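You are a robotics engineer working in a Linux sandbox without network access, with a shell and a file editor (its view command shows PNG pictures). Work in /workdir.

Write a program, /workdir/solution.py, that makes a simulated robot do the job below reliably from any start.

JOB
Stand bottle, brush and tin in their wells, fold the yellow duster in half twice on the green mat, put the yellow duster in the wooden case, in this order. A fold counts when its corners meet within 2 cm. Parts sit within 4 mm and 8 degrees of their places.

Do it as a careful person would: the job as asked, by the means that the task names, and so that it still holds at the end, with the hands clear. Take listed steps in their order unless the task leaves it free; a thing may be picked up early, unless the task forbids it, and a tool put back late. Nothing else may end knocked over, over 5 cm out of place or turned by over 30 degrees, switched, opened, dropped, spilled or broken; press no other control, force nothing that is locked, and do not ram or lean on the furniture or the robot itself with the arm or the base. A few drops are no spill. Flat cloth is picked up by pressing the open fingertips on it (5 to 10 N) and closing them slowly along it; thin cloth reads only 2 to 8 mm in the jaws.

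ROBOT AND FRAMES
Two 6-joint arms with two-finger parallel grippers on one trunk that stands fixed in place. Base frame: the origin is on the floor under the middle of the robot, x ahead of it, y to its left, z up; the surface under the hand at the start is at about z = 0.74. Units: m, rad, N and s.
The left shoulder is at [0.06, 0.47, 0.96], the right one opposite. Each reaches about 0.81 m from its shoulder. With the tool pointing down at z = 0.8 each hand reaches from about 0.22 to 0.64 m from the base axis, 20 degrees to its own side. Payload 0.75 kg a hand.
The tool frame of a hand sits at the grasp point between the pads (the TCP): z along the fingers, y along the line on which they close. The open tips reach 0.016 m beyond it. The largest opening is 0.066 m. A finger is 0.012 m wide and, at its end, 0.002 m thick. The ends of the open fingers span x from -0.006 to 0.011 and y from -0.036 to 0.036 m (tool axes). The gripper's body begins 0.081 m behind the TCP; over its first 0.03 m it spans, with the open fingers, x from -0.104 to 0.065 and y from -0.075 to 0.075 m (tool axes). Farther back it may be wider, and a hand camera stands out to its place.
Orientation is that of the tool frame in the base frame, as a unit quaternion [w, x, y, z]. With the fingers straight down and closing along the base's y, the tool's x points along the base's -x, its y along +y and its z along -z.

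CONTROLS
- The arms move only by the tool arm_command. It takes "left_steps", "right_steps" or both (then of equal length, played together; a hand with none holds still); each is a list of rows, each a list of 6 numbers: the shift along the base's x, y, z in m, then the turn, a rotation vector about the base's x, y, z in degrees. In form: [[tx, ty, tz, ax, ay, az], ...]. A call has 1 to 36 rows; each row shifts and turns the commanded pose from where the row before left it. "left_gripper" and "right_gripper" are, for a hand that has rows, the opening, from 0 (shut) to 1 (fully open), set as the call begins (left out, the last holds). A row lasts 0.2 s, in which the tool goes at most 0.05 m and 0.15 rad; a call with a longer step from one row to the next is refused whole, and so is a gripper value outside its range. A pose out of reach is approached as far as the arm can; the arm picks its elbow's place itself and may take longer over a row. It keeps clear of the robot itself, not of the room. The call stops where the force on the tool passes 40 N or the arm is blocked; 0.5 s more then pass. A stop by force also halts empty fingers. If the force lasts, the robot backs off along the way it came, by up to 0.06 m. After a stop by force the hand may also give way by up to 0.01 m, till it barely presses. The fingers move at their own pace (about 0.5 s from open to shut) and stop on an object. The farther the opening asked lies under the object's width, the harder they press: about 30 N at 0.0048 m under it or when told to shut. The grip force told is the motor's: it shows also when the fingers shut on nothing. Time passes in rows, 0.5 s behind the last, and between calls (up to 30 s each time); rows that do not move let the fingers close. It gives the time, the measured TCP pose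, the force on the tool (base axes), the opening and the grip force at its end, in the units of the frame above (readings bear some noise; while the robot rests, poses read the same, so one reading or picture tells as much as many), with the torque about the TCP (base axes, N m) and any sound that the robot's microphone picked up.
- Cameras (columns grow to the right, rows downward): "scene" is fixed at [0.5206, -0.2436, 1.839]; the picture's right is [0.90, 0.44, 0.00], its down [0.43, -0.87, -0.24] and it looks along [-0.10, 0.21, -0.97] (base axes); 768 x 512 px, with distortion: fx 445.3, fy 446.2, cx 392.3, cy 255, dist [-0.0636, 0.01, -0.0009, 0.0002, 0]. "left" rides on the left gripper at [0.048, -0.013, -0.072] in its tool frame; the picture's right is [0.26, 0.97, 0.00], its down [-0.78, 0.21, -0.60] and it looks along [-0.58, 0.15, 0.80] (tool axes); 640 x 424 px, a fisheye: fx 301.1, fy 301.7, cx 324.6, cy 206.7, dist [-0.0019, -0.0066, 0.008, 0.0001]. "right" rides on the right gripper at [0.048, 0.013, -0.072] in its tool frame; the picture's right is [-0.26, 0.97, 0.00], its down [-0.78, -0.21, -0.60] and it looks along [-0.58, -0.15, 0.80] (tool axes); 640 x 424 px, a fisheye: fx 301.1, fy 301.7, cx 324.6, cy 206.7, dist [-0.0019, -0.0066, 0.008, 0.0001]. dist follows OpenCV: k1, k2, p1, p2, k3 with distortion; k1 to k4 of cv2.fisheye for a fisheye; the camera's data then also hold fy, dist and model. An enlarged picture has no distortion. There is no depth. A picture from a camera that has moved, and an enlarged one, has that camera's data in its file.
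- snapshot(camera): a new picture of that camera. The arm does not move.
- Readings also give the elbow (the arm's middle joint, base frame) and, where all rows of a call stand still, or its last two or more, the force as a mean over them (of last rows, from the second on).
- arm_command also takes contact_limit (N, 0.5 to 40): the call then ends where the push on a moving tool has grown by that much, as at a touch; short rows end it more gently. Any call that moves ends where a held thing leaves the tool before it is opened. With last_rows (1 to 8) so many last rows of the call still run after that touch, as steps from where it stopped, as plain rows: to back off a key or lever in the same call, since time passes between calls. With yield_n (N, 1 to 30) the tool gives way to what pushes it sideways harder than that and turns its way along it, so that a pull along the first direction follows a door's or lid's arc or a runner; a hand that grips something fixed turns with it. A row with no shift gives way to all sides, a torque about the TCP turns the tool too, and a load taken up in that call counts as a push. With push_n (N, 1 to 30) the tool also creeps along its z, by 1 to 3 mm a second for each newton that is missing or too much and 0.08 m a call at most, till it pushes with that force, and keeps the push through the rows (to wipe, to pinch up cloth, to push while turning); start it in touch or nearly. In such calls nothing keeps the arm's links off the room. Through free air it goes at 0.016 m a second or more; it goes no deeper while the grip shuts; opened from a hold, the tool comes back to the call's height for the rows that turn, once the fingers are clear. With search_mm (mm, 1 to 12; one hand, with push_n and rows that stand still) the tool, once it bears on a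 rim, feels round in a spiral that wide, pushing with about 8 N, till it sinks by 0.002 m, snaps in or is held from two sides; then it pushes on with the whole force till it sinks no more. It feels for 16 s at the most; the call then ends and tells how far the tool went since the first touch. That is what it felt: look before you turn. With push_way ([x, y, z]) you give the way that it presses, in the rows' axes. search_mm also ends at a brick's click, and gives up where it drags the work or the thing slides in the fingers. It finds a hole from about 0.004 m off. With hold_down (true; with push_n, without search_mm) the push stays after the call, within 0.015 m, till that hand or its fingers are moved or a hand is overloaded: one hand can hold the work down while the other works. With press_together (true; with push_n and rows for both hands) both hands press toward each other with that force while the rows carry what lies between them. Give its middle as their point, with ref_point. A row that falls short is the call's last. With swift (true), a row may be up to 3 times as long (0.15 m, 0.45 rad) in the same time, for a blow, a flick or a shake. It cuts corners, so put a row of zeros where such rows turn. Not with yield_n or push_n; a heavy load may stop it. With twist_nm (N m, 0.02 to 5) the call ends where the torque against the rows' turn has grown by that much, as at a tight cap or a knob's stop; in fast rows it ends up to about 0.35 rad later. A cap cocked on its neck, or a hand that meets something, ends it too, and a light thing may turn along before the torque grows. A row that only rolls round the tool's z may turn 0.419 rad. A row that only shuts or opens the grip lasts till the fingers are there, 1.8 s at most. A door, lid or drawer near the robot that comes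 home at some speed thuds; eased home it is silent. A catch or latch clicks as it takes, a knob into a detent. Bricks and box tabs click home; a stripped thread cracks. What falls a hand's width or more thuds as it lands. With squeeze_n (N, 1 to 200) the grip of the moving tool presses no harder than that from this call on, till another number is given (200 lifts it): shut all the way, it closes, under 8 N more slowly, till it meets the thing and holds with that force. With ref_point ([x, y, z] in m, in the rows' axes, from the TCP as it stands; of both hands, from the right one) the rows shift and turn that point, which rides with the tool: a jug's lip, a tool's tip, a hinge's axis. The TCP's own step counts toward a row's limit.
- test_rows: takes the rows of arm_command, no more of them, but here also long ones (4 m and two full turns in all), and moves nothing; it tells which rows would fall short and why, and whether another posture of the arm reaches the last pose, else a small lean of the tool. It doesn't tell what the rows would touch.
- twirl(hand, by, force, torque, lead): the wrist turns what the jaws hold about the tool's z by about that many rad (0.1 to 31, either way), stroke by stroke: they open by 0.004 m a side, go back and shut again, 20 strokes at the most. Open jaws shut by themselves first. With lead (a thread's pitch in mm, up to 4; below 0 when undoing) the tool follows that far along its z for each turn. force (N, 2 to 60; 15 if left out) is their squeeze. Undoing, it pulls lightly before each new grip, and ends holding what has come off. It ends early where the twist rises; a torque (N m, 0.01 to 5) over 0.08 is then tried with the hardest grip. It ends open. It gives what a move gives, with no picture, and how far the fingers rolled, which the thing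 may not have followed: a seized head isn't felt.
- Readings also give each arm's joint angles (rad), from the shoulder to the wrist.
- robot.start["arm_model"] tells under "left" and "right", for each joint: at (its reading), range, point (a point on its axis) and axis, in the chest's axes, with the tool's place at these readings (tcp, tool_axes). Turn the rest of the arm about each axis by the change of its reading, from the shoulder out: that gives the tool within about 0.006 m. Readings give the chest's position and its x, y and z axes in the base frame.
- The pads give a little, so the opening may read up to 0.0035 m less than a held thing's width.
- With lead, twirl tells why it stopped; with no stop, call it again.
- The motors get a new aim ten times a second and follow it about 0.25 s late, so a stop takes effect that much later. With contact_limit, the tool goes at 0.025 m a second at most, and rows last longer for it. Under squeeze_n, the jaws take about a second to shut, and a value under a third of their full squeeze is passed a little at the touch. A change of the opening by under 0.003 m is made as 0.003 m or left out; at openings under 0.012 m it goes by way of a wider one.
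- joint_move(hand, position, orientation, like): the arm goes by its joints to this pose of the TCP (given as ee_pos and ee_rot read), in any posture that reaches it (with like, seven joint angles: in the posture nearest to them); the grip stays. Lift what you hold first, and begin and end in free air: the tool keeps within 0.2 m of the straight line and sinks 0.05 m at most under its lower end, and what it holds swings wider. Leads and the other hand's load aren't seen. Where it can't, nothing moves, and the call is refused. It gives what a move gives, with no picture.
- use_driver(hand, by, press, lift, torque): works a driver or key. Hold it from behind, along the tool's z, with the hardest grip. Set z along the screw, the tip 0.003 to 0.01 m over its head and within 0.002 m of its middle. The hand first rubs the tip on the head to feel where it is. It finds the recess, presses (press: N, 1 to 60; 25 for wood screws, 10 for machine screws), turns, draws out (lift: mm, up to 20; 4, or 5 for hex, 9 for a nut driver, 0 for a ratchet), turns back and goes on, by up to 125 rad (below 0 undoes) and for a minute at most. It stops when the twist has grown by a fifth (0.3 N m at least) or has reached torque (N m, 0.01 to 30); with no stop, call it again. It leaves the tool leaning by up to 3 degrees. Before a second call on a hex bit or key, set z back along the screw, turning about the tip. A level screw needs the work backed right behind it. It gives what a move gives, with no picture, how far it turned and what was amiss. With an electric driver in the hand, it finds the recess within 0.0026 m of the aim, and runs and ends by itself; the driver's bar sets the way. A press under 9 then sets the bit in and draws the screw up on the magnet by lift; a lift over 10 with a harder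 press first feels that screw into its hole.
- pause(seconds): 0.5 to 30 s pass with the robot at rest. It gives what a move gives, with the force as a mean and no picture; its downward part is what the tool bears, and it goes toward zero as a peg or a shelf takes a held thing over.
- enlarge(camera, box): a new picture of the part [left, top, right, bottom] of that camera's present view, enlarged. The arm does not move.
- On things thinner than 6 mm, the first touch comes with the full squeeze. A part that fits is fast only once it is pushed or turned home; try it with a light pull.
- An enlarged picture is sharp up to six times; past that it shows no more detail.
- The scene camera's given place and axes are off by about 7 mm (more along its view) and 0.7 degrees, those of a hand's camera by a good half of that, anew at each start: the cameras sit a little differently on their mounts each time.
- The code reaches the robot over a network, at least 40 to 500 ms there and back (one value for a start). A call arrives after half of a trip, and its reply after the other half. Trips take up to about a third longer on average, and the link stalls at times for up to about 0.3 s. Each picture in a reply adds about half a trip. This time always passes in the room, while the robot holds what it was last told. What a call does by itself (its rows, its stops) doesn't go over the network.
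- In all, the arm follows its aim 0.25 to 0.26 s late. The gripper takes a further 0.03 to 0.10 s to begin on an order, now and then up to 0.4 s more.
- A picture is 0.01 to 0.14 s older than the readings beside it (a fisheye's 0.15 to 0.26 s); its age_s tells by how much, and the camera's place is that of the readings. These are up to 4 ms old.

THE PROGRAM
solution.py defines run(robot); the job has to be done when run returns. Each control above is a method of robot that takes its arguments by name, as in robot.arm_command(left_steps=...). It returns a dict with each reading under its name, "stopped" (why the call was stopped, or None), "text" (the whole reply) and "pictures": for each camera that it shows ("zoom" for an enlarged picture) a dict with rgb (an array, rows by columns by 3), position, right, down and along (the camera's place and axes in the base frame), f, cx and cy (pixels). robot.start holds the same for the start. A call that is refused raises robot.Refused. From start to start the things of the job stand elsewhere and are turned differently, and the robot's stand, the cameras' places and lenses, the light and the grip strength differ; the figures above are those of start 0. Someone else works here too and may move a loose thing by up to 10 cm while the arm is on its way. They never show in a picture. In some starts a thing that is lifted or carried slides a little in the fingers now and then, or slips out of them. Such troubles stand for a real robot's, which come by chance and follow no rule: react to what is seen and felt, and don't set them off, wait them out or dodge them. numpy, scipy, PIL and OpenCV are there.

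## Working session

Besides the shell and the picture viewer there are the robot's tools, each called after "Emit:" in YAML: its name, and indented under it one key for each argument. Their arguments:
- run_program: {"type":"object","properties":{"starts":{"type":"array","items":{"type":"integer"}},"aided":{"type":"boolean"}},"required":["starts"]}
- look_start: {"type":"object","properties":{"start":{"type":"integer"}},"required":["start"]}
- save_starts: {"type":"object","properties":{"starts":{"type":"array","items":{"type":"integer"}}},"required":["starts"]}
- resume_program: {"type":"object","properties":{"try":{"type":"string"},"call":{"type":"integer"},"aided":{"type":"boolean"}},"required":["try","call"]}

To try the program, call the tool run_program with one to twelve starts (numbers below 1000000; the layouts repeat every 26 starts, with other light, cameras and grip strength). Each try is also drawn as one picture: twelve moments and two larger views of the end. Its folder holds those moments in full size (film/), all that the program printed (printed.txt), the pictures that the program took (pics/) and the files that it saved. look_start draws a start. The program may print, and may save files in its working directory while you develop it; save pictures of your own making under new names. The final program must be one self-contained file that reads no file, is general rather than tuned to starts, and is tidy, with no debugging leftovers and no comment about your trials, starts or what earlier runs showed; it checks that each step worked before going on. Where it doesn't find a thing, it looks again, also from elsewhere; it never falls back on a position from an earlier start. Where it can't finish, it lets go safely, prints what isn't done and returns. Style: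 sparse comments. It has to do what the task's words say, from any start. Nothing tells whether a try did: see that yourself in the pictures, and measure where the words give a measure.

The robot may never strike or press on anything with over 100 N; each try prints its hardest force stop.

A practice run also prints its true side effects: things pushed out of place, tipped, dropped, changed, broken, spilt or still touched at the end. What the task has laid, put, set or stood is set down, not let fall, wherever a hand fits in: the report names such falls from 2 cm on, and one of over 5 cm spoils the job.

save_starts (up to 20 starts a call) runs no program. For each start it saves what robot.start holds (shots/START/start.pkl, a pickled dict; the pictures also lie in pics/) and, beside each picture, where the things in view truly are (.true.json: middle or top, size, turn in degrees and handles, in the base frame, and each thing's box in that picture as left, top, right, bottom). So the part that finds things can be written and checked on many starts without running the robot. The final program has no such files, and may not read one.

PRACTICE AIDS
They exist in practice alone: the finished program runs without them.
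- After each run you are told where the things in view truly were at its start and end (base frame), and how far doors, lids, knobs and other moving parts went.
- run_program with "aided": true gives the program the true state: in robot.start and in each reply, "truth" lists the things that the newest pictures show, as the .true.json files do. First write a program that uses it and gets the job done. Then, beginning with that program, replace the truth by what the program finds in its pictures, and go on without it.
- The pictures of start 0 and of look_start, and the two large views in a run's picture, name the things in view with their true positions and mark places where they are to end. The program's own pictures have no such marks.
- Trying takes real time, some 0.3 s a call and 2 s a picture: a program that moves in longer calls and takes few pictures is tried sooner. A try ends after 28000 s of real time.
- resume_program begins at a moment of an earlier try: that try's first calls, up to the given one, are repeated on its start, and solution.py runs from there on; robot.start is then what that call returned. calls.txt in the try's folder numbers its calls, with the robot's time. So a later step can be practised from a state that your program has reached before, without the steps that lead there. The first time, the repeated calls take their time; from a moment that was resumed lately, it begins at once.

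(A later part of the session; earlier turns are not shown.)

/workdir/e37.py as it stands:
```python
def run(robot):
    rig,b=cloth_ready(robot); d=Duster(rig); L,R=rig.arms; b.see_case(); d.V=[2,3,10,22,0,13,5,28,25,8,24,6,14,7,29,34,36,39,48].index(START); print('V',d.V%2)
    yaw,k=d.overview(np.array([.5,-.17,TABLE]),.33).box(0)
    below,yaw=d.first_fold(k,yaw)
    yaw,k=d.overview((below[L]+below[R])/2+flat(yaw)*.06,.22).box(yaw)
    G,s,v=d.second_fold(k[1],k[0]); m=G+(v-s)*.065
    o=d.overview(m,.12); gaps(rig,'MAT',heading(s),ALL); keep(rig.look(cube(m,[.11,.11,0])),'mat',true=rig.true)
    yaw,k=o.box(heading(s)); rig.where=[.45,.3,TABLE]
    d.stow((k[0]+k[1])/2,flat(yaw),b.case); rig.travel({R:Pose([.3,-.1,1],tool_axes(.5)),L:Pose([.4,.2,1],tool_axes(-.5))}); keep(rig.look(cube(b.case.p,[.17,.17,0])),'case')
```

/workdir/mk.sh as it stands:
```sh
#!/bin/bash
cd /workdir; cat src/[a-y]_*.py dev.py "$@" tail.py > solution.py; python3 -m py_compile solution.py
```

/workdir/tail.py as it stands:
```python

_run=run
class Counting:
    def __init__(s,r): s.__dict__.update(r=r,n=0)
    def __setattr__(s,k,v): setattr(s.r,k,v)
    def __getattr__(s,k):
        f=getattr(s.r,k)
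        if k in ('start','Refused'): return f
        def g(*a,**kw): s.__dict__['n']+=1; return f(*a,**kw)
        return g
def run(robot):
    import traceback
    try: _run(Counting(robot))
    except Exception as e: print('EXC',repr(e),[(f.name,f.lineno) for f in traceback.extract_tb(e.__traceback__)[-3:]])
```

```bash
cd /workdir && wc -l src/*.py dev.py e37.py tail.py mk.sh && cat src/f_cloth.py
```

```text
  175 src/a_geom.py
  253 src/b_arm.py
  273 src/c_fit.py
  155 src/d_survey.py
  140 src/e_parts.py
  378 src/f_cloth.py
  327 src/g_wells.py
   72 dev.py
    9 e37.py
   14 tail.py
    2 mk.sh
 1798 total


# ---------------------------------------------------------------- the duster

EIGHTH = np.pi / 4


def clear_of_table(pose, gap=0.012):
    return pose + UP * max(0.0, TABLE + gap - (pose @ HAND_BODY)[:, 2].min())


def opened(mask, size):
    return cv2.morphologyEx(mask.astype(np.uint8), cv2.MORPH_OPEN, np.ones((size, size))) > 0


def grown(mask, size):
    return cv2.dilate(mask.astype(np.uint8), cv2.getStructuringElement(cv2.MORPH_ELLIPSE, (size, size))) > 0


def astride(arm, point, yaw, tilt):
    """The pose nearest to that heading and tilt with both open fingertips on the mat around the point, or None."""
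    options = [(abs(more) + 4 * abs(turn), turn, tilt + more) for turn in np.linspace(-0.3, 0.3, 7)
               for more in np.arange(-0.6, 0.8, 0.04) if tilt + more < 0.8]
    for _, turn, tilt in sorted(options):
        pose = on_tips(point, tool_axes(yaw + turn, tilt), FULL_OPEN)
        if slack(inverse(arm.side, pose)) > 0.09 and room([pose], HAND_BODY, []) > 0.008:
            return pose
    return None


class Outline:
    """The duster's outline on the mat around a point, and which parts of it are truly its edge."""

    def __init__(self, pic, middle, half, z=0.002):
        view = TopView(pic, middle - half, middle + half, TABLE + z, 0.001)
        red, warm, light = sample(tones(cv2.GaussianBlur(pic.rgb, (0, 0), 1)), view.pixels).transpose(2, 0, 1)
        open_view = view.seen & (sample(pic.hidden, view.pixels) == 0)
        green = open_view & (red < -0.08) & (warm > -0.05) & (light > 3.7)
        if green.sum() < 200:
            raise Trouble("the mat is not in sight")
        red, warm, light = (t - np.median(t[green]) for t in (red, warm, light))
        lit = view.seen & (light + (2 * red + warm) / 3 > np.where(open_view, -0.6, 0.1))
        not_mat = lit & (red > 0.06) & (red + warm + 0.6 * light.clip(0) > 0.3)
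        yellow = opened(not_mat & (warm > 1.2 * red - 0.2), 3)
        cloth = opened(yellow | (not_mat & (light > 0.3) & grown(yellow, 13)), 3)
        cloth |= ~grown(~grown(cloth, 15), 15) & (red > 0.06)
        labels = cv2.connectedComponents(cloth.astype(np.uint8))[1]
        worth = np.bincount(labels.ravel(), (warm.clip(0.05, 0.5) * cloth).ravel())
        if worth.max() < 20:
            raise Trouble("the duster is not in sight")
        self.pic = pic  #dev
        self.view, self.mask = view, (labels == worth.argmax()).astype(np.uint8)
        self.area = self.mask.sum() * view.cell ** 2
        rim = max(cv2.findContours(self.mask, cv2.RETR_EXTERNAL, cv2.CHAIN_APPROX_NONE)[0], key=len)[:, 0]
        mat = view.seen & (red < 0.1) & (np.abs(warm) < 0.25) & (light > np.where(open_view, -1.0, -0.5))
        other = opened(~mat & ~cloth, 3) | ~view.seen
        other[[0, -1]] = other[:, [0, -1]] = True
        self.sure = ~grown(other, 7)[rim[:, 1], rim[:, 0]]
        self.points = np.c_[view.low + rim[:, ::-1] * view.cell, np.full(len(rim), TABLE)]

    def box(self, yaw):
        """The heading nearest to yaw of the outline's sides, and its corners from the near left, anticlockwise."""
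        yaw += wrap(np.radians(cv2.minAreaRect(self.points[:, :2].astype(np.float32))[2]) - yaw, np.pi / 2)
        return yaw, np.array([self.points[(self.points @ flat(yaw + k * EIGHTH)).argmax()] for k in (3, -3, -1, 1)])

    def corner(self, near, out, reach=0.035):
        offsets = self.points - near
        i = np.where(norm(offsets) < reach, offsets @ out, -1).argmax()
        return self.points[i] + out * 0.001 if self.sure[i] and norm(offsets[i]) < reach - 0.003 else None

    def square(self, near, ways, span=(0.015, 0.1), reach=0.03):
        """Where two edges meet that run from about near along the two ways, and how far they are turned."""
        points = self.points[self.sure]
        corner, turn = near, 0.0
        for width in (reach, 0.012, 0.006, 0.004):
            a, b = (rot_z(turn) @ way for way in ways)
            rows, gaps = [], []
            for k, (along, across) in enumerate([(a, b), (b, a)]):
                run, off = (points - corner) @ along, (points - corner) @ across
                on = (run > span[0]) & (run < span[1]) & (np.abs(off) < width)
                if on.sum() < 12:
                    return None, 0.0
                on &= np.abs(off - np.median(off[on])) < 0.008
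                lever = run[on] * (np.cross(UP, along) @ across)
                rows.append(np.c_[np.tile(np.eye(2)[k], (on.sum(), 1)), lever])
                gaps.append(off[on])
            x = np.linalg.lstsq(np.vstack(rows + [[0, 0, 0.05]]), np.concatenate(gaps + [[0]]), rcond=None)[0]
            corner, turn = corner + x[0] * b + x[1] * a, turn + x[2]
        return corner, turn

    def edge(self, near, out, half=0.01, reach=0.04):
        """How far beyond near the edge that faces out lies."""
        offsets = self.points[self.sure] - near
        on = (np.abs(offsets @ np.cross(UP, out)) < half) & (np.abs(offsets @ out) < reach)
        return np.median(offsets[on] @ out) if on.sum() > 5 else None

    def hem(self, out):
        """The outward heading, near out, of the longest straight piece of the edge, and a point on it."""
        points, options = self.points[self.sure], []
        for yaw in out + np.radians(np.arange(-35, 36)):
            ahead = points @ flat(yaw)
            on = ahead > ahead.max(initial=-1) - 0.006
            options.append((on.sum(), yaw, points[on]))
        count, yaw, points = max(options, key=lambda option: option[0])
        return (yaw, points.mean(0)) if count > 60 else None

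    def covered(self, point, radius):
        """The share of a disc that the duster covers."""
        return self.mask[norm(self.view.points[..., :2] - point[:2]) < radius].mean()


class Duster:
    DEPTH = 0.022
    SLACK, WIDE = 0.02, -0.003
    HEM, YAW = np.array([0.402, 0.103, TABLE]), -0.95
    FOLD, SIDE = 0.136, 0.025

    def __init__(self, rig):
        self.rig, self.depth = rig, {arm: self.DEPTH for arm in rig.arms}

    def overview(self, middle, half):
        self.rig.aside()
        return Outline(self.rig.look(corners_of(middle, [half, half, 0])), middle, half)

    def outline(self, arm, near, half=0.12):
        try:
            self.pic = arm.look()  #dev
            return Outline(self.pic, near, half)  #dev
            return Outline(arm.look(), near, half)
        except Trouble:
            return None

    def find_corner(self, arm, near, out, reach=0.035):
        outline = self.outline(arm, near)
        return outline and outline.corner(near, out, reach)

    def scoop(self, goals, press=0.004):
        """Press the open fingers on the mat on both sides of a corner, and close them on it."""
        rig = self.rig
        rig.land(goals, press, {arm: FULL_OPEN for arm in goals})
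        for _ in range(3):
            rig.nudge({arm: np.zeros(3) for arm in goals}, 7, 0, grips={arm: 0 for arm in goals}, squeeze_n=30)
            if max(arm.width for arm in goals) < 0.012:
                break
        for arm in goals:
            arm.resync()
        print('scoop', ['%.0f:%.1f' % ((a.tip[2] - TABLE) * 1e3, a.width * 1e3) for a in goals])  #dev

    def around(self, arm, corner, inward, tilt, depth=DEPTH):
        pose = astride(arm, corner + flat(inward) * depth, inward, tilt)
        if pose is None:
            raise Trouble("a corner of the duster is out of reach")
        print('astride %.2f %.2f' % (wrap(heading(-pose.R[:, 0]) - inward), np.arcsin(-pose.R[2, 0])))  #dev
        return pose

    def holding(self, arm, corner, yaw, back=0.0):
        """The pose of a hand that holds its corner of the hem, with the duster lying toward yaw."""
        inward = yaw - arm.sign * EIGHTH
        return arm.reach(corner + flat(inward) * self.depth[arm], tool_axes(inward, 0.14 - back))

    def hem_ends(self, middle, yaw, width):
        return {arm: middle + flat(yaw + np.pi / 2) * arm.sign * width / 2 for arm in self.rig.arms}

    def carry_hem(self, route, step=0.03, back=0.0, **options):
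        routes = {arm: [self.holding(arm, self.hem_ends(middle, yaw, self.width - self.SLACK)[arm], yaw, back)
                        for middle, yaw in route] for arm in self.rig.arms}
        if self.rig.move(routes, step, holding=True, **options) or min(arm.width for arm in routes) < 0.0003:
            raise Trouble("the duster slipped out of a hand")

    def take_hem(self, corners, yaw):
        rig = self.rig
        corners = dict(zip(rig.arms, corners))
        self.depth = {arm: self.DEPTH for arm in corners}
        rig.travel({arm: self.holding(arm, k, yaw) + UP * 0.045 for arm, k in corners.items()},
                   grips={arm: FULL_OPEN for arm in corners}, rest=1)
        todo = rig.arms
        for _ in range(3):
            for arm in todo:
                seen = self.find_corner(arm, corners[arm], -flat(yaw - arm.sign * EIGHTH), 0.07)
                if seen is None:
                    keep(self.pic, 'nocorner')  #dev
                    raise Trouble("a corner of the duster is not where it was seen")
                corners[arm] = seen
            self.scoop({arm: self.around(arm, corners[arm], yaw - arm.sign * EIGHTH, 0.14) for arm in todo})
            todo = [arm for arm in todo if not 0.0005 < arm.width < 0.008]
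            if not todo:
                self.depth = {arm: (arm.tip - k) @ flat(yaw - arm.sign * EIGHTH) for arm, k in corners.items()}
                print('at', [mm(a.tip - k, yaw - a.sign * EIGHTH)[:2] for a, k in corners.items()])  #dev
                return corners[rig.left], corners[rig.right]
            rig.lift(todo, 0.045, grips={arm: FULL_OPEN for arm in todo}, rest=1)
        raise Trouble("the duster's corners could not be picked up")

    def lower_corners(self, middle, yaw):
        """The corners of the half that lies on the mat, if it lies smooth."""
        rig = self.rig
        self.carry_hem([(middle + flat(yaw) * 0.05 + UP * 0.07, yaw)], 0.015, back=0.3, rest=1)
        outline = self.outline(rig.right, middle, 0.22)
        line = outline and outline.hem(yaw + np.pi)
        if line:
            yaw = line[0] - np.pi
            middle = middle + flat(yaw) * ((line[1] - middle) @ flat(yaw))
        below = {}
        for ahead, aside in [(0.028, 0), (0.022, -0.015), (0.022, 0.015), (0.045, 0)]:
            self.carry_hem([(middle + rot_z(yaw) @ [ahead, aside, 0.05], yaw)], 0.015, back=0.3, rest=1)
            for arm, near in self.hem_ends(middle, yaw, self.width).items():
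                if below.get(arm) is None:
                    below[arm] = self.find_corner(arm, near, -flat(yaw - arm.sign * EIGHTH), 0.06)
                    keep(self.pic, f'below{arm.side[0]}')  #dev
            if all(k is not None for k in below.values()):
                width = norm(below[rig.left] - below[rig.right])
                k = true_corners(rig); self.k0 = k; print('below', ahead, aside, round(np.degrees(yaw)), mm(middle - self.HEM, yaw)[0], round((width - self.width) * 1e3), [mm(v - k[i], yaw)[:2] for v, i in zip(below.values(), (3, 2))])  #dev
                return below if abs(width - self.width) < 0.012 else None
        print('below?')  #dev
        return None

    def first_fold(self, corners, yaw):
        """Hang the duster from its near corners, lay its lower half down, and bring the held corners back over it."""
        rig = self.rig
        drop = norm(corners[2:].mean(0) - corners[:2].mean(0)) - 1.5 * self.DEPTH
        a, b = self.take_hem(corners[:2], yaw)
        middle, self.width = (a + b) / 2, norm(a - b)
        hem, u, hang = self.HEM, flat(self.YAW), UP * (drop + 0.035)
        self.carry_hem([(middle + UP * 0.025, yaw)], 0.008, free=False)
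        self.carry_hem([(middle + drop * (0.25 * flat(yaw) + 0.6 * UP), yaw),
                        ((middle + hem) / 2 + drop * 0.15 * flat(yaw) + hang, (yaw + self.YAW) / 2)])
        for _ in range(4):
            self.carry_hem([(hem - u * 0.08 + hang, self.YAW)], rest=5)
            route = [(-0.06, drop + 0.005), (-0.03, drop - 0.012), (0.01, drop - 0.022), (0.09, drop - 0.05),
                     (0.135, 0.11), (0.135, 0.09)]
            self.carry_hem([(hem + u * ahead + UP * high, self.YAW) for ahead, high in route], 0.02)
            below = self.lower_corners(hem + u * 0.04, self.YAW)
            if below:
                break
            self.carry_hem([(hem + u * 0.08 + UP * 0.12, self.YAW), (hem + u * 0.06 + hang, self.YAW)])
        else:
            raise Trouble("the duster would not lie smooth")
        middle, across = (below[rig.left] + below[rig.right]) / 2, unit(below[rig.left] - below[rig.right])
        yaw = heading(across) - np.pi / 2
        goals = {rig.left: below[rig.left] - across * 0.001 - flat(yaw) * 0.003,
                 rig.right: below[rig.right] - across * 0.001 - flat(yaw) * 0.005}
        self.carry_hem([(middle + flat(yaw) * 0.01 + UP * 0.035, yaw), (middle + UP * 0.018, yaw)], 0.012)
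        rig.settle({arm: self.holding(arm, k + UP * 0.014, yaw) for arm, k in goals.items()})
        rig.move({arm: [self.holding(arm, k + UP * 0.006, yaw)] for arm, k in goals.items()}, 0.006)
        print('off', [mm(a.pose.p - self.holding(a, k + UP * 0.006, yaw).p, yaw) for a, k in goals.items()]); gaps(rig, 'h1', yaw, [(0, 3), (1, 2)])  #dev
        rig.play({arm: [arm.q] * 4 for arm in goals}, grips={arm: 0.02 for arm in goals})
        rig.move({arm: [arm.aim - flat(yaw - arm.sign * EIGHTH) * 0.004 + UP * 0.02, arm.aim + UP * 0.06] for arm in goals},
                 0.01, False)
        gaps(rig, 'e1', yaw, [(0, 3), (1, 2)]); print('moved', [mm((rig.true - self.k0)[i], yaw)[:2] for i in (3, 2)])  #dev
        return below, yaw

    def peel_route(self, arm, start, pivot, end, s, v, tilt, n=12):
        """The held corner swings about the pivot on a circle that leans toward the spine, turning over as it goes."""
        first, last = Pose(start, arm.aim.R), Pose(start, tool_axes(heading(s - v), -tilt))
        side = v * np.cos(0.58) + UP * np.sin(0.58)
        angles = [np.arctan2((p - pivot) @ v, (pivot - p) @ s) for p in (start, end)]

        def circle(t):
            angle = np.interp(t, [0, 1], angles)
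            return pivot + 0.107 * (side * np.sin(angle) - s * np.cos(angle))

        route = []
        for t in np.linspace(0, 1, n + 1)[1:]:
            point = circle(t) + (start - circle(0)) * max(0, 1 - 3 * t) + (end - circle(1)) * max(0, 3 * t - 2)
            point = point + s * 0.025 * np.sin(min(2 * t, 1) * np.pi)
            route.append(clear_of_table(arm.reach(point, first.toward(last, min(1, 1.15 * t)).R)))
        return route

    def take_layers(self, arm, corner, inward):
        """Lift both layers at a corner of the folded duster. Returns where the corner lay."""
        rig = self.rig
        for attempt in range(4):
            rig.travel({arm: arm.reach(corner + inward * 0.018, tool_axes(heading(inward), 0.2)) + UP * 0.05},
                       grips={arm: FULL_OPEN}, rest=1)
            corner = self.find_corner(arm, corner, -inward)
            if corner is None:
                raise Trouble("a corner of the duster is not where it was seen")
            keep(self.pic, f'before2{attempt}', true=true_corners(rig)); print('stair', mm(rig.true[1] - rig.true[2], heading(inward) + EIGHTH))  #dev
            pose = self.around(arm, corner, heading(inward), 0.75 - 0.15 * attempt, 0.019)
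            arm.follow([pose + UP * 0.04])
            self.scoop({arm: pose})
            print('dep', mm(arm.tip - corner, heading(inward))[:2])  #dev
            arm.follow([pose + UP * 0.012], 0.008, free=False)
            arm.follow([pose + inward * 0.005 + UP * 0.03], 0.008, rest=1)
            outline = self.outline(arm, corner)
            keep(self.pic, f'up2{attempt}', true=true_corners(rig), corner=corner); gaps(rig, 'up2 %.2f' % (outline.covered(corner + inward * 0.014, 0.008) if outline else -1), heading(inward), [(1, 2)])  #dev
            if arm.width > 0.0005 and (outline is None or outline.covered(corner + inward * 0.014, 0.008) < 0.5):
                return corner
            arm.follow([pose + inward * 0.008 + UP * 0.006], 0.008)
            arm.grip(0.02, 4)
            arm.follow([arm.aim + UP * 0.02, arm.aim + UP * 0.05], 0.01)
        raise Trouble("the two layers of the duster could not be picked up together")

    def second_fold(self, corner, target):
        rig, arm, watcher = self.rig, self.rig.left, self.rig.right
        s = unit(target - corner)
        v = np.cross(s, UP)
        rig.travel({arm: arm.reach(target + (v - s) * 0.03 + UP * 0.08, tool_axes(heading(v - s), 0.1))},
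                   grips={arm: FULL_OPEN}, rest=1)
        outline = self.outline(arm, target, 0.14)
        seen = outline and outline.square(target, (-s, v))[0]
        target = target if seen is None else seen
        k = true_corners(rig); keep(self.pic, 'tgt', true=k, target=target, s=s, v=v); print('G', seen is not None, mm(target - k[3], heading(s))[:2])  #dev
        corner = self.take_layers(arm, corner, unit(s + v))
        s = unit(target - corner)
        v = np.cross(s, UP)
        out = unit(s - v)
        h = [0.03, 0.045][self.V % 2]
        route = self.peel_route(arm, corner + unit(s + v) * 0.02 + UP * 0.012, (corner + target) / 2,
                                target - s * 0.055 + v * 0.026 + UP * h, s, v, 0.8)
        for i in range(0, len(route), 3):
            arm.follow(route[i:i + 3], 0.015, rest=1)
        outline = self.outline(arm, target, 0.14)
        seen = outline and outline.square(target - s * 0.008 - v * 0.005, (-s, v))[0]
        keep(self.pic, 'own', true=true_corners(rig), target=target, s=s, v=v, G=target + rig.true[3] - k[3]); print('own', seen is not None and mm(seen - target, heading(s))[:2], mm(rig.true[3] - k[3], heading(s))[:2])  #dev
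        target = target + (rig.true[3] - k[3]) * [1, 1, 0]  #dev
        end = on_tips(target - s * 0.026 + v * 0.028 + UP * h, route[-1].R)
        arm.follow([clear_of_table(end)], 0.005, rest=1)
        gaps(rig, 'held', heading(s), ALL); print('tip', mm(arm.tip - target, heading(s)), 'Cm', mm(rig.true[3] - k[3], heading(s))[:2]); keep(rig.look(cube(target + (v - s) * .065, [.11, .11, 0])), 'held')  #dev
        at = arm.aim
        arm.grip(0.009, 6)
        arm.follow([at + out * 0.03, at + out * 0.045 + UP * 0.025, at + out * 0.05 + UP * 0.07], 0.008)
        gaps(rig, 'e2', heading(s), ALL); keep(rig.look(cube(target + (v - s) * .065, [.11, .11, 0])), 'e2')  #dev
        self.pat(arm, target, out)
        return target, s, v

    def pat(self, arm, corner, out):
        """Press the turned-up tips down."""
        axes = tool_axes(heading(-out))
        self.rig.travel({arm: arm.reach(corner - out * 0.03 + UP * 0.07, axes)}, grips={arm: 0})
        for inside in (0.034, 0.023, 0.012):
            pose = arm.reach(corner - out * inside, axes)
            arm.follow([pose + UP * 0.03, pose - UP * 0.001], 0.008, rest=1)
            arm.follow([pose + UP * 0.03], 0.01, free=False)
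        arm.follow([arm.aim + UP * 0.05])

    def clamp(self, point, inward, width=0.0, tilt=0.17):
        """The left hand's pose across the folded edge, with its inner fingertip at the point."""
        for skew in np.arange(0, 0.7, 0.02):
            across = rot_z(-skew) @ inward
            lean = rot(np.cross(across, UP) * tilt)
            tips, axes = point - lean @ across * width / 2, lean @ tool_axes(heading(across) + np.pi / 2)
            if -2.8 < inverse("left", on_tips(tips, axes))[5] < 2:
                break
        return self.rig.left.reach(tips, axes)

    def stow(self, edge, s, case):
        """Pinch the middle of the folded edge and draw the duster over the wall into the case."""
        rig, arm = self.rig, self.rig.left
        depth, width, tilt = 0.02, 0.033, 0.17
        rig.travel({arm: self.clamp(edge + s * (depth - 0.01) + UP * 0.05, s, width, tilt)}, grips={arm: width}, rest=1)
        outline = self.outline(arm, edge)
        point = edge + s * (depth - ((outline and outline.edge(edge, -s, 0.02)) or 0))
        keep(self.pic, 'before3')  #dev
        rig.land({arm: self.clamp(point + UP * width * np.sin(tilt), s, width, tilt)}, 0.003)
        for opening in [*np.linspace(width, 0.009, 6)[1:], 0.0]:
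            ahead = (point - arm.tip) @ s - max(opening, 0.004) / 2 + 0.001
            rig.nudge({arm: s * np.clip(ahead, 0, 0.008)}, 2, 1, grips={arm: opening})
        rig.nudge({arm: np.zeros(3)}, 2, 0)
        arm.resync()
        keep(arm.look(), 'shut3'); gaps(rig, 'shut %.1f %s' % (arm.width * 1e3, mm(arm.tip + s * arm.width / 2 - point, heading(s))), heading(s), ALL)  #dev
        arm.follow([self.clamp(point - s * 0.005 + UP * 0.02, s, 0, tilt), self.clamp(point - s * 0.025 + UP * 0.04, s, 0, 0.3)],
                   0.01, free=False, holding=True)
        way, middle = case.R[:, 1], case @ [-0.03, 0, 0]
        route, at, facing = [], point - s * 0.025 + UP * 0.04, heading(-s)
        entry = middle - way * 0.2
        while norm((entry - at)[:2]) > 0.02:
            lead = np.clip(wrap(heading(entry - at) - facing), -0.9, 0.9)
            at, facing = at + flat(facing + lead) * 0.02, facing + 0.02 * np.sin(lead) / 0.085
            route.append(self.clamp(at, -flat(facing), 0, 0.3))
        arm.follow(route, 0.012, holding=True, rest=1)
        gaps(rig, 'turned %d' % np.degrees(facing), heading(-way), ALL); keep(rig.look(cube(at, [.15, .15, 0])), 'turned')  #dev
        route = [(-0.12, 0.06, 0.45), (0.0, 0.06, 0.45), (0.045, 0.045, 0.35), (0.056, 0.016, 0.2)]
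        arm.follow([self.clamp(middle + way * ahead + UP * high, -way, 0, lean) for ahead, high, lean in route], 0.015,
                   holding=True, rest=1)
        keep(arm.look(), 'in'); gaps(rig, 'in %.1f' % (arm.width * 1e3), heading(-way), ALL)  #dev
        arm.grip(0.018, 5)
        arm.follow([arm.aim + UP * 0.02, arm.aim + UP * 0.09], 0.01)
        gaps(rig, 'CASE', heading(-way), ALL); print(mm(case.inv() @ rig.true[3])[:2])  #dev
```

```bash
cd /workdir && cat e37.py dev.py tail.py mk.sh sp.py cz.py lg.py
```

```text
def run(robot):
    rig,b=cloth_ready(robot); d=Duster(rig); L,R=rig.arms; b.see_case(); d.V=[2,3,10,22,0,13,5,28,25,8,24,6,14,7,29,34,36,39,48].index(START); print('V',d.V%2)
    yaw,k=d.overview(np.array([.5,-.17,TABLE]),.33).box(0)
    below,yaw=d.first_fold(k,yaw)
    yaw,k=d.overview((below[L]+below[R])/2+flat(yaw)*.06,.22).box(yaw)
    G,s,v=d.second_fold(k[1],k[0]); m=G+(v-s)*.065
    o=d.overview(m,.12); gaps(rig,'MAT',heading(s),ALL); keep(rig.look(cube(m,[.11,.11,0])),'mat',true=rig.true)
    yaw,k=o.box(heading(s)); rig.where=[.45,.3,TABLE]
    d.stow((k[0]+k[1])/2,flat(yaw),b.case); rig.travel({R:Pose([.3,-.1,1],tool_axes(.5)),L:Pose([.4,.2,1],tool_axes(-.5))}); keep(rig.look(cube(b.case.p,[.17,.17,0])),'case')
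import os, builtins
def print(*a,**k):
    if '/runs/' in os.getcwd():
        with open('log.txt','a') as f: builtins.print(*a,file=f)
    else: builtins.print(*a,**k)
START=int(os.getcwd().split('start')[-1]) if '/runs/' in os.getcwd() else 0
np.set_printoptions(precision=3,suppress=True,linewidth=200)
import pickle, json
def dump(tag,arm,goal=None):
    r=arm.pose; s=''
    if goal is not None: g=goal.gap(r); s=f'err {np.round(g[:3]*1e3,1)} {np.round(np.degrees(g[3:]),1)}'
    print(tag,arm.side[0],'t',arm.rig.state['t'],r.p.round(4),s,'F',arm.reading('force'),'w',arm.width,arm.rig.state['stopped'] or '')
def thing(r,name,key='centre'):
    return next((t for t in r['truth'] if t['name']==name and key in t),None)
def cube(c,r):
    return np.array(c)+np.array([[a,b,d] for a in(-1,1) for b in(-1,1) for d in(-1,1)])*r
def load(path):
    p=json.load(open(path+'.json')); p['rgb']=cv2.imread(path+'.png')[...,::-1].copy(); return Picture(p)
def save_state(rig,case,name='state.pkl',**more):
    o=rig.overview
    pickle.dump(dict(arms=[(a.offsets,a.mount_error,a.mount.p,a.mount.R) for a in rig.arms],case=(case.p,case.R),view=(o.pose.p,o.pose.R),start=rig.robot.start,**more),open(name,'wb'))
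def restore(robot,path):
    d=pickle.load(open(path,'rb')); now=robot.start; robot.start=d['start']; rig=Rig(robot); robot.start=now
    rig.state=robot.pause(seconds=.5)
    for a,(o,m,p,R) in zip(rig.arms,d['arms']):
        a.offsets,a.mount_error,a.mount=o,m,Pose(p,R); a.resync()
    rig.overview.pose=Pose(*d['view'])
    return rig,Pose(*d['case']),d
def surveyed(robot):
    rig=Rig(robot); rig.park(); f=f'/workdir/cache/{START}.pkl'
    if os.path.exists(f):
        d=pickle.load(open(f,'rb'))
        for a,(o,m,p,R) in zip(rig.arms,d['arms']):
            a.q=a.q+o-a.offsets; a.offsets,a.mount_error=o,m
        rig.overview.pose=Pose(*d['view']); return rig,Pose(*d['case'])
    sv=Survey(rig,find_case(rig)); sv.run(); save_state(rig,sv.case); return rig,sv.case
def true_corners(rig):
    t=thing(rig.robot.enlarge(camera='scene',box=rig.overview.box(cube(getattr(rig,'where',[.42,.05,TABLE]),[.25,.35,0]))),'yellow duster'); rig.true=np.array(t['own_corners']); return rig.true
def mm(v,yaw=0): return (np.asarray(v)@rot_z(yaw)*1e3).round().astype(int).tolist()
def gaps(rig,tag,yaw,pairs):
    k=true_corners(rig); d=k[:,None]-k; open('marks.txt','a').write(f'{tag.split()[0]}:{rig.robot.n} '); print(tag,[mm(k[i]-k[j],yaw) for i,j in pairs],*(['max %.0f/%.0f'%(norm(d[...,:2]).max()*1e3,norm(d).max()*1e3)] if len(pairs)>2 else []))
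def keep(pic,name,**more):
    pickle.dump(dict(pic=pic.__dict__|dict(rgb=pic.rgb,pose=(pic.pose.p,pic.pose.R),told=None,tool=(pic.tool.p,pic.tool.R) if hasattr(pic,'tool') else None),**more),open(name+'.pkl','wb'))
def fetch(path):
    d=pickle.load(open(path,'rb')); p=Picture.__new__(Picture); p.__dict__.update(d['pic']); p.pose=p.told=Pose(*p.pose); p.tool=p.tool and Pose(*p.tool); return p,d
def slide(rig,case,goal):
    L=rig.left; way=case.R.T@unit(goal-case.p); best=None
    for w in (way,-way):
        p=w/np.abs(w[:2]/(CASE_HALF-WALL/2)).max()
        side=0 if abs(p[0])>CASE_HALF[0]-WALL else 1
        p[1-side]=np.clip(p[1-side],*[(-.105,.045),(-.08,.08)][1-side])
        d=norm(case@p-SHOULDER['left'])
        if best is None or d<best[0]: best=d,p,side
    _,p,side=best; R=tool_axes(case.yaw+[-np.pi/2,0][side]); p=case@p+UP*.013
    P=L.reach(p,R); rig.travel({L:P+UP*.1},grips={L:.035}); L.follow([P+UP*.03,P],.02); L.grip(0,4)
    L.follow([L.reach(p+(goal-case.p)*t,R) for t in np.linspace(0,1,5)[1:]],.015,free=False); L.grip(.03,3); L.follow([L.aim+UP*.1],free=False)
NAMES=dict(bottle='fluid bottle',brush='record brush',tin='putty tin',case='wooden case')
def tcase(r):
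    t=thing(r,'wooden case','top')
    if t: R=rot_z(np.radians(t['yaw']+90)); return Pose(np.array(t['top'])+R@[.029,0,-.005],R)
def tpose(t,name):
    return Pose(np.array(t['centre'])-UP*t['size'][2]/2,rot_z(np.radians(t['yaw']+90*(name=='case'))))
def check(b,part):
    r=b.rig.robot.snapshot(camera='left')
    if 'truth' not in r: return ''
    t,c=thing(r,NAMES[part.name]),tcase(r)
    return 'T%s/%d'%(mm((c@part.well).p-tpose(t,part.name).p),t['tilt']) if t and c else 'T?'
ALL=[(0,3),(1,3),(2,3)]
def cloth_ready(robot):
    rig,case=surveyed(robot); b=Bench(rig,case); b.parts=[]; b.see_case=lambda guess=None: b.set_case(guess or b.case)
    b.slide(Pose([.40,.52,TABLE])); del b.see_case
    return rig,b

_run=run
class Counting:
    def __init__(s,r): s.__dict__.update(r=r,n=0)
    def __setattr__(s,k,v): setattr(s.r,k,v)
    def __getattr__(s,k):
        f=getattr(s.r,k)
        if k in ('start','Refused'): return f
        def g(*a,**kw): s.__dict__['n']+=1; return f(*a,**kw)
        return g
def run(robot):
    import traceback
    try: _run(Counting(robot))
    except Exception as e: print('EXC',repr(e),[(f.name,f.lineno) for f in traceback.extract_tb(e.__traceback__)[-3:]])
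#!/bin/bash
cd /workdir; cat src/[a-y]_*.py dev.py "$@" tail.py > solution.py; python3 -m py_compile solution.py
import sys,glob; exec(open('base.py').read())
run,cols,w=sys.argv[1],int(sys.argv[2]),int(sys.argv[3]); ims=[]
for a in sys.argv[4:]:
    s,n=a.split(':'); f=sorted(glob.glob(f'runs/{run}_start{s}/{n}.pkl'))
    if not f: continue
    p,d=fetch(f[-1]); im=((p.rgb/255.)**.8*255).astype(np.uint8); cv2.putText(im,s+os.path.basename(f[-1])[:-4],(5,20),0,.7,(255,255,255),2); ims.append(im)
sheet(ims,cols,w)
import sys,glob; exec(open('base.py').read())
run=sys.argv[1]; names=sys.argv[2].split(','); ims=[]
for s in sys.argv[3:]:
    t=fetch(f'runs/{run}_start{s}/mat.pkl')[1]['true']
    for n in names:
        p,d=fetch(f'runs/{run}_start{s}/{n}.pkl'); c=p.project(t.mean(0)); r=int(norm(p.project(t.mean(0)+[.04,0,0])-c))
        im=cv2.getRectSubPix(p.rgb,(2*r,2*r),tuple(map(float,c))); im=cv2.resize(im,(300,300),interpolation=cv2.INTER_CUBIC).astype(float)
        im=np.clip((im-im.mean())*1.5+140,0,255).astype(np.uint8); cv2.putText(im,s+n,(5,20),0,.7,(255,255,255),2); ims.append(im)
sheet(ims,6,300)
import sys,re,glob,os
run=sys.argv[1]; skip=tuple(sys.argv[2].split(',')) if len(sys.argv)>2 and sys.argv[2] else ('@',); after=sys.argv[3] if len(sys.argv)>3 else None
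for d in sorted(glob.glob(f'runs/{run}_start*'),key=lambda d:int(d.split('start')[1])):
    out=[]; L=[l.strip() for l in open(d+'/log.txt')]
    if after: L=L[L.index(after)+1:] if after in L else L[-3:]
    for l in L:
        if l.startswith(skip): continue
        l=l.replace(', ',',').replace('],[',';').replace('[','').replace(']','').replace("'",'')
        out.append(l[:230] if not l.startswith('STOP') else l[:45])
    print(d.split('start')[1]+' '+'|'.join(out))
```

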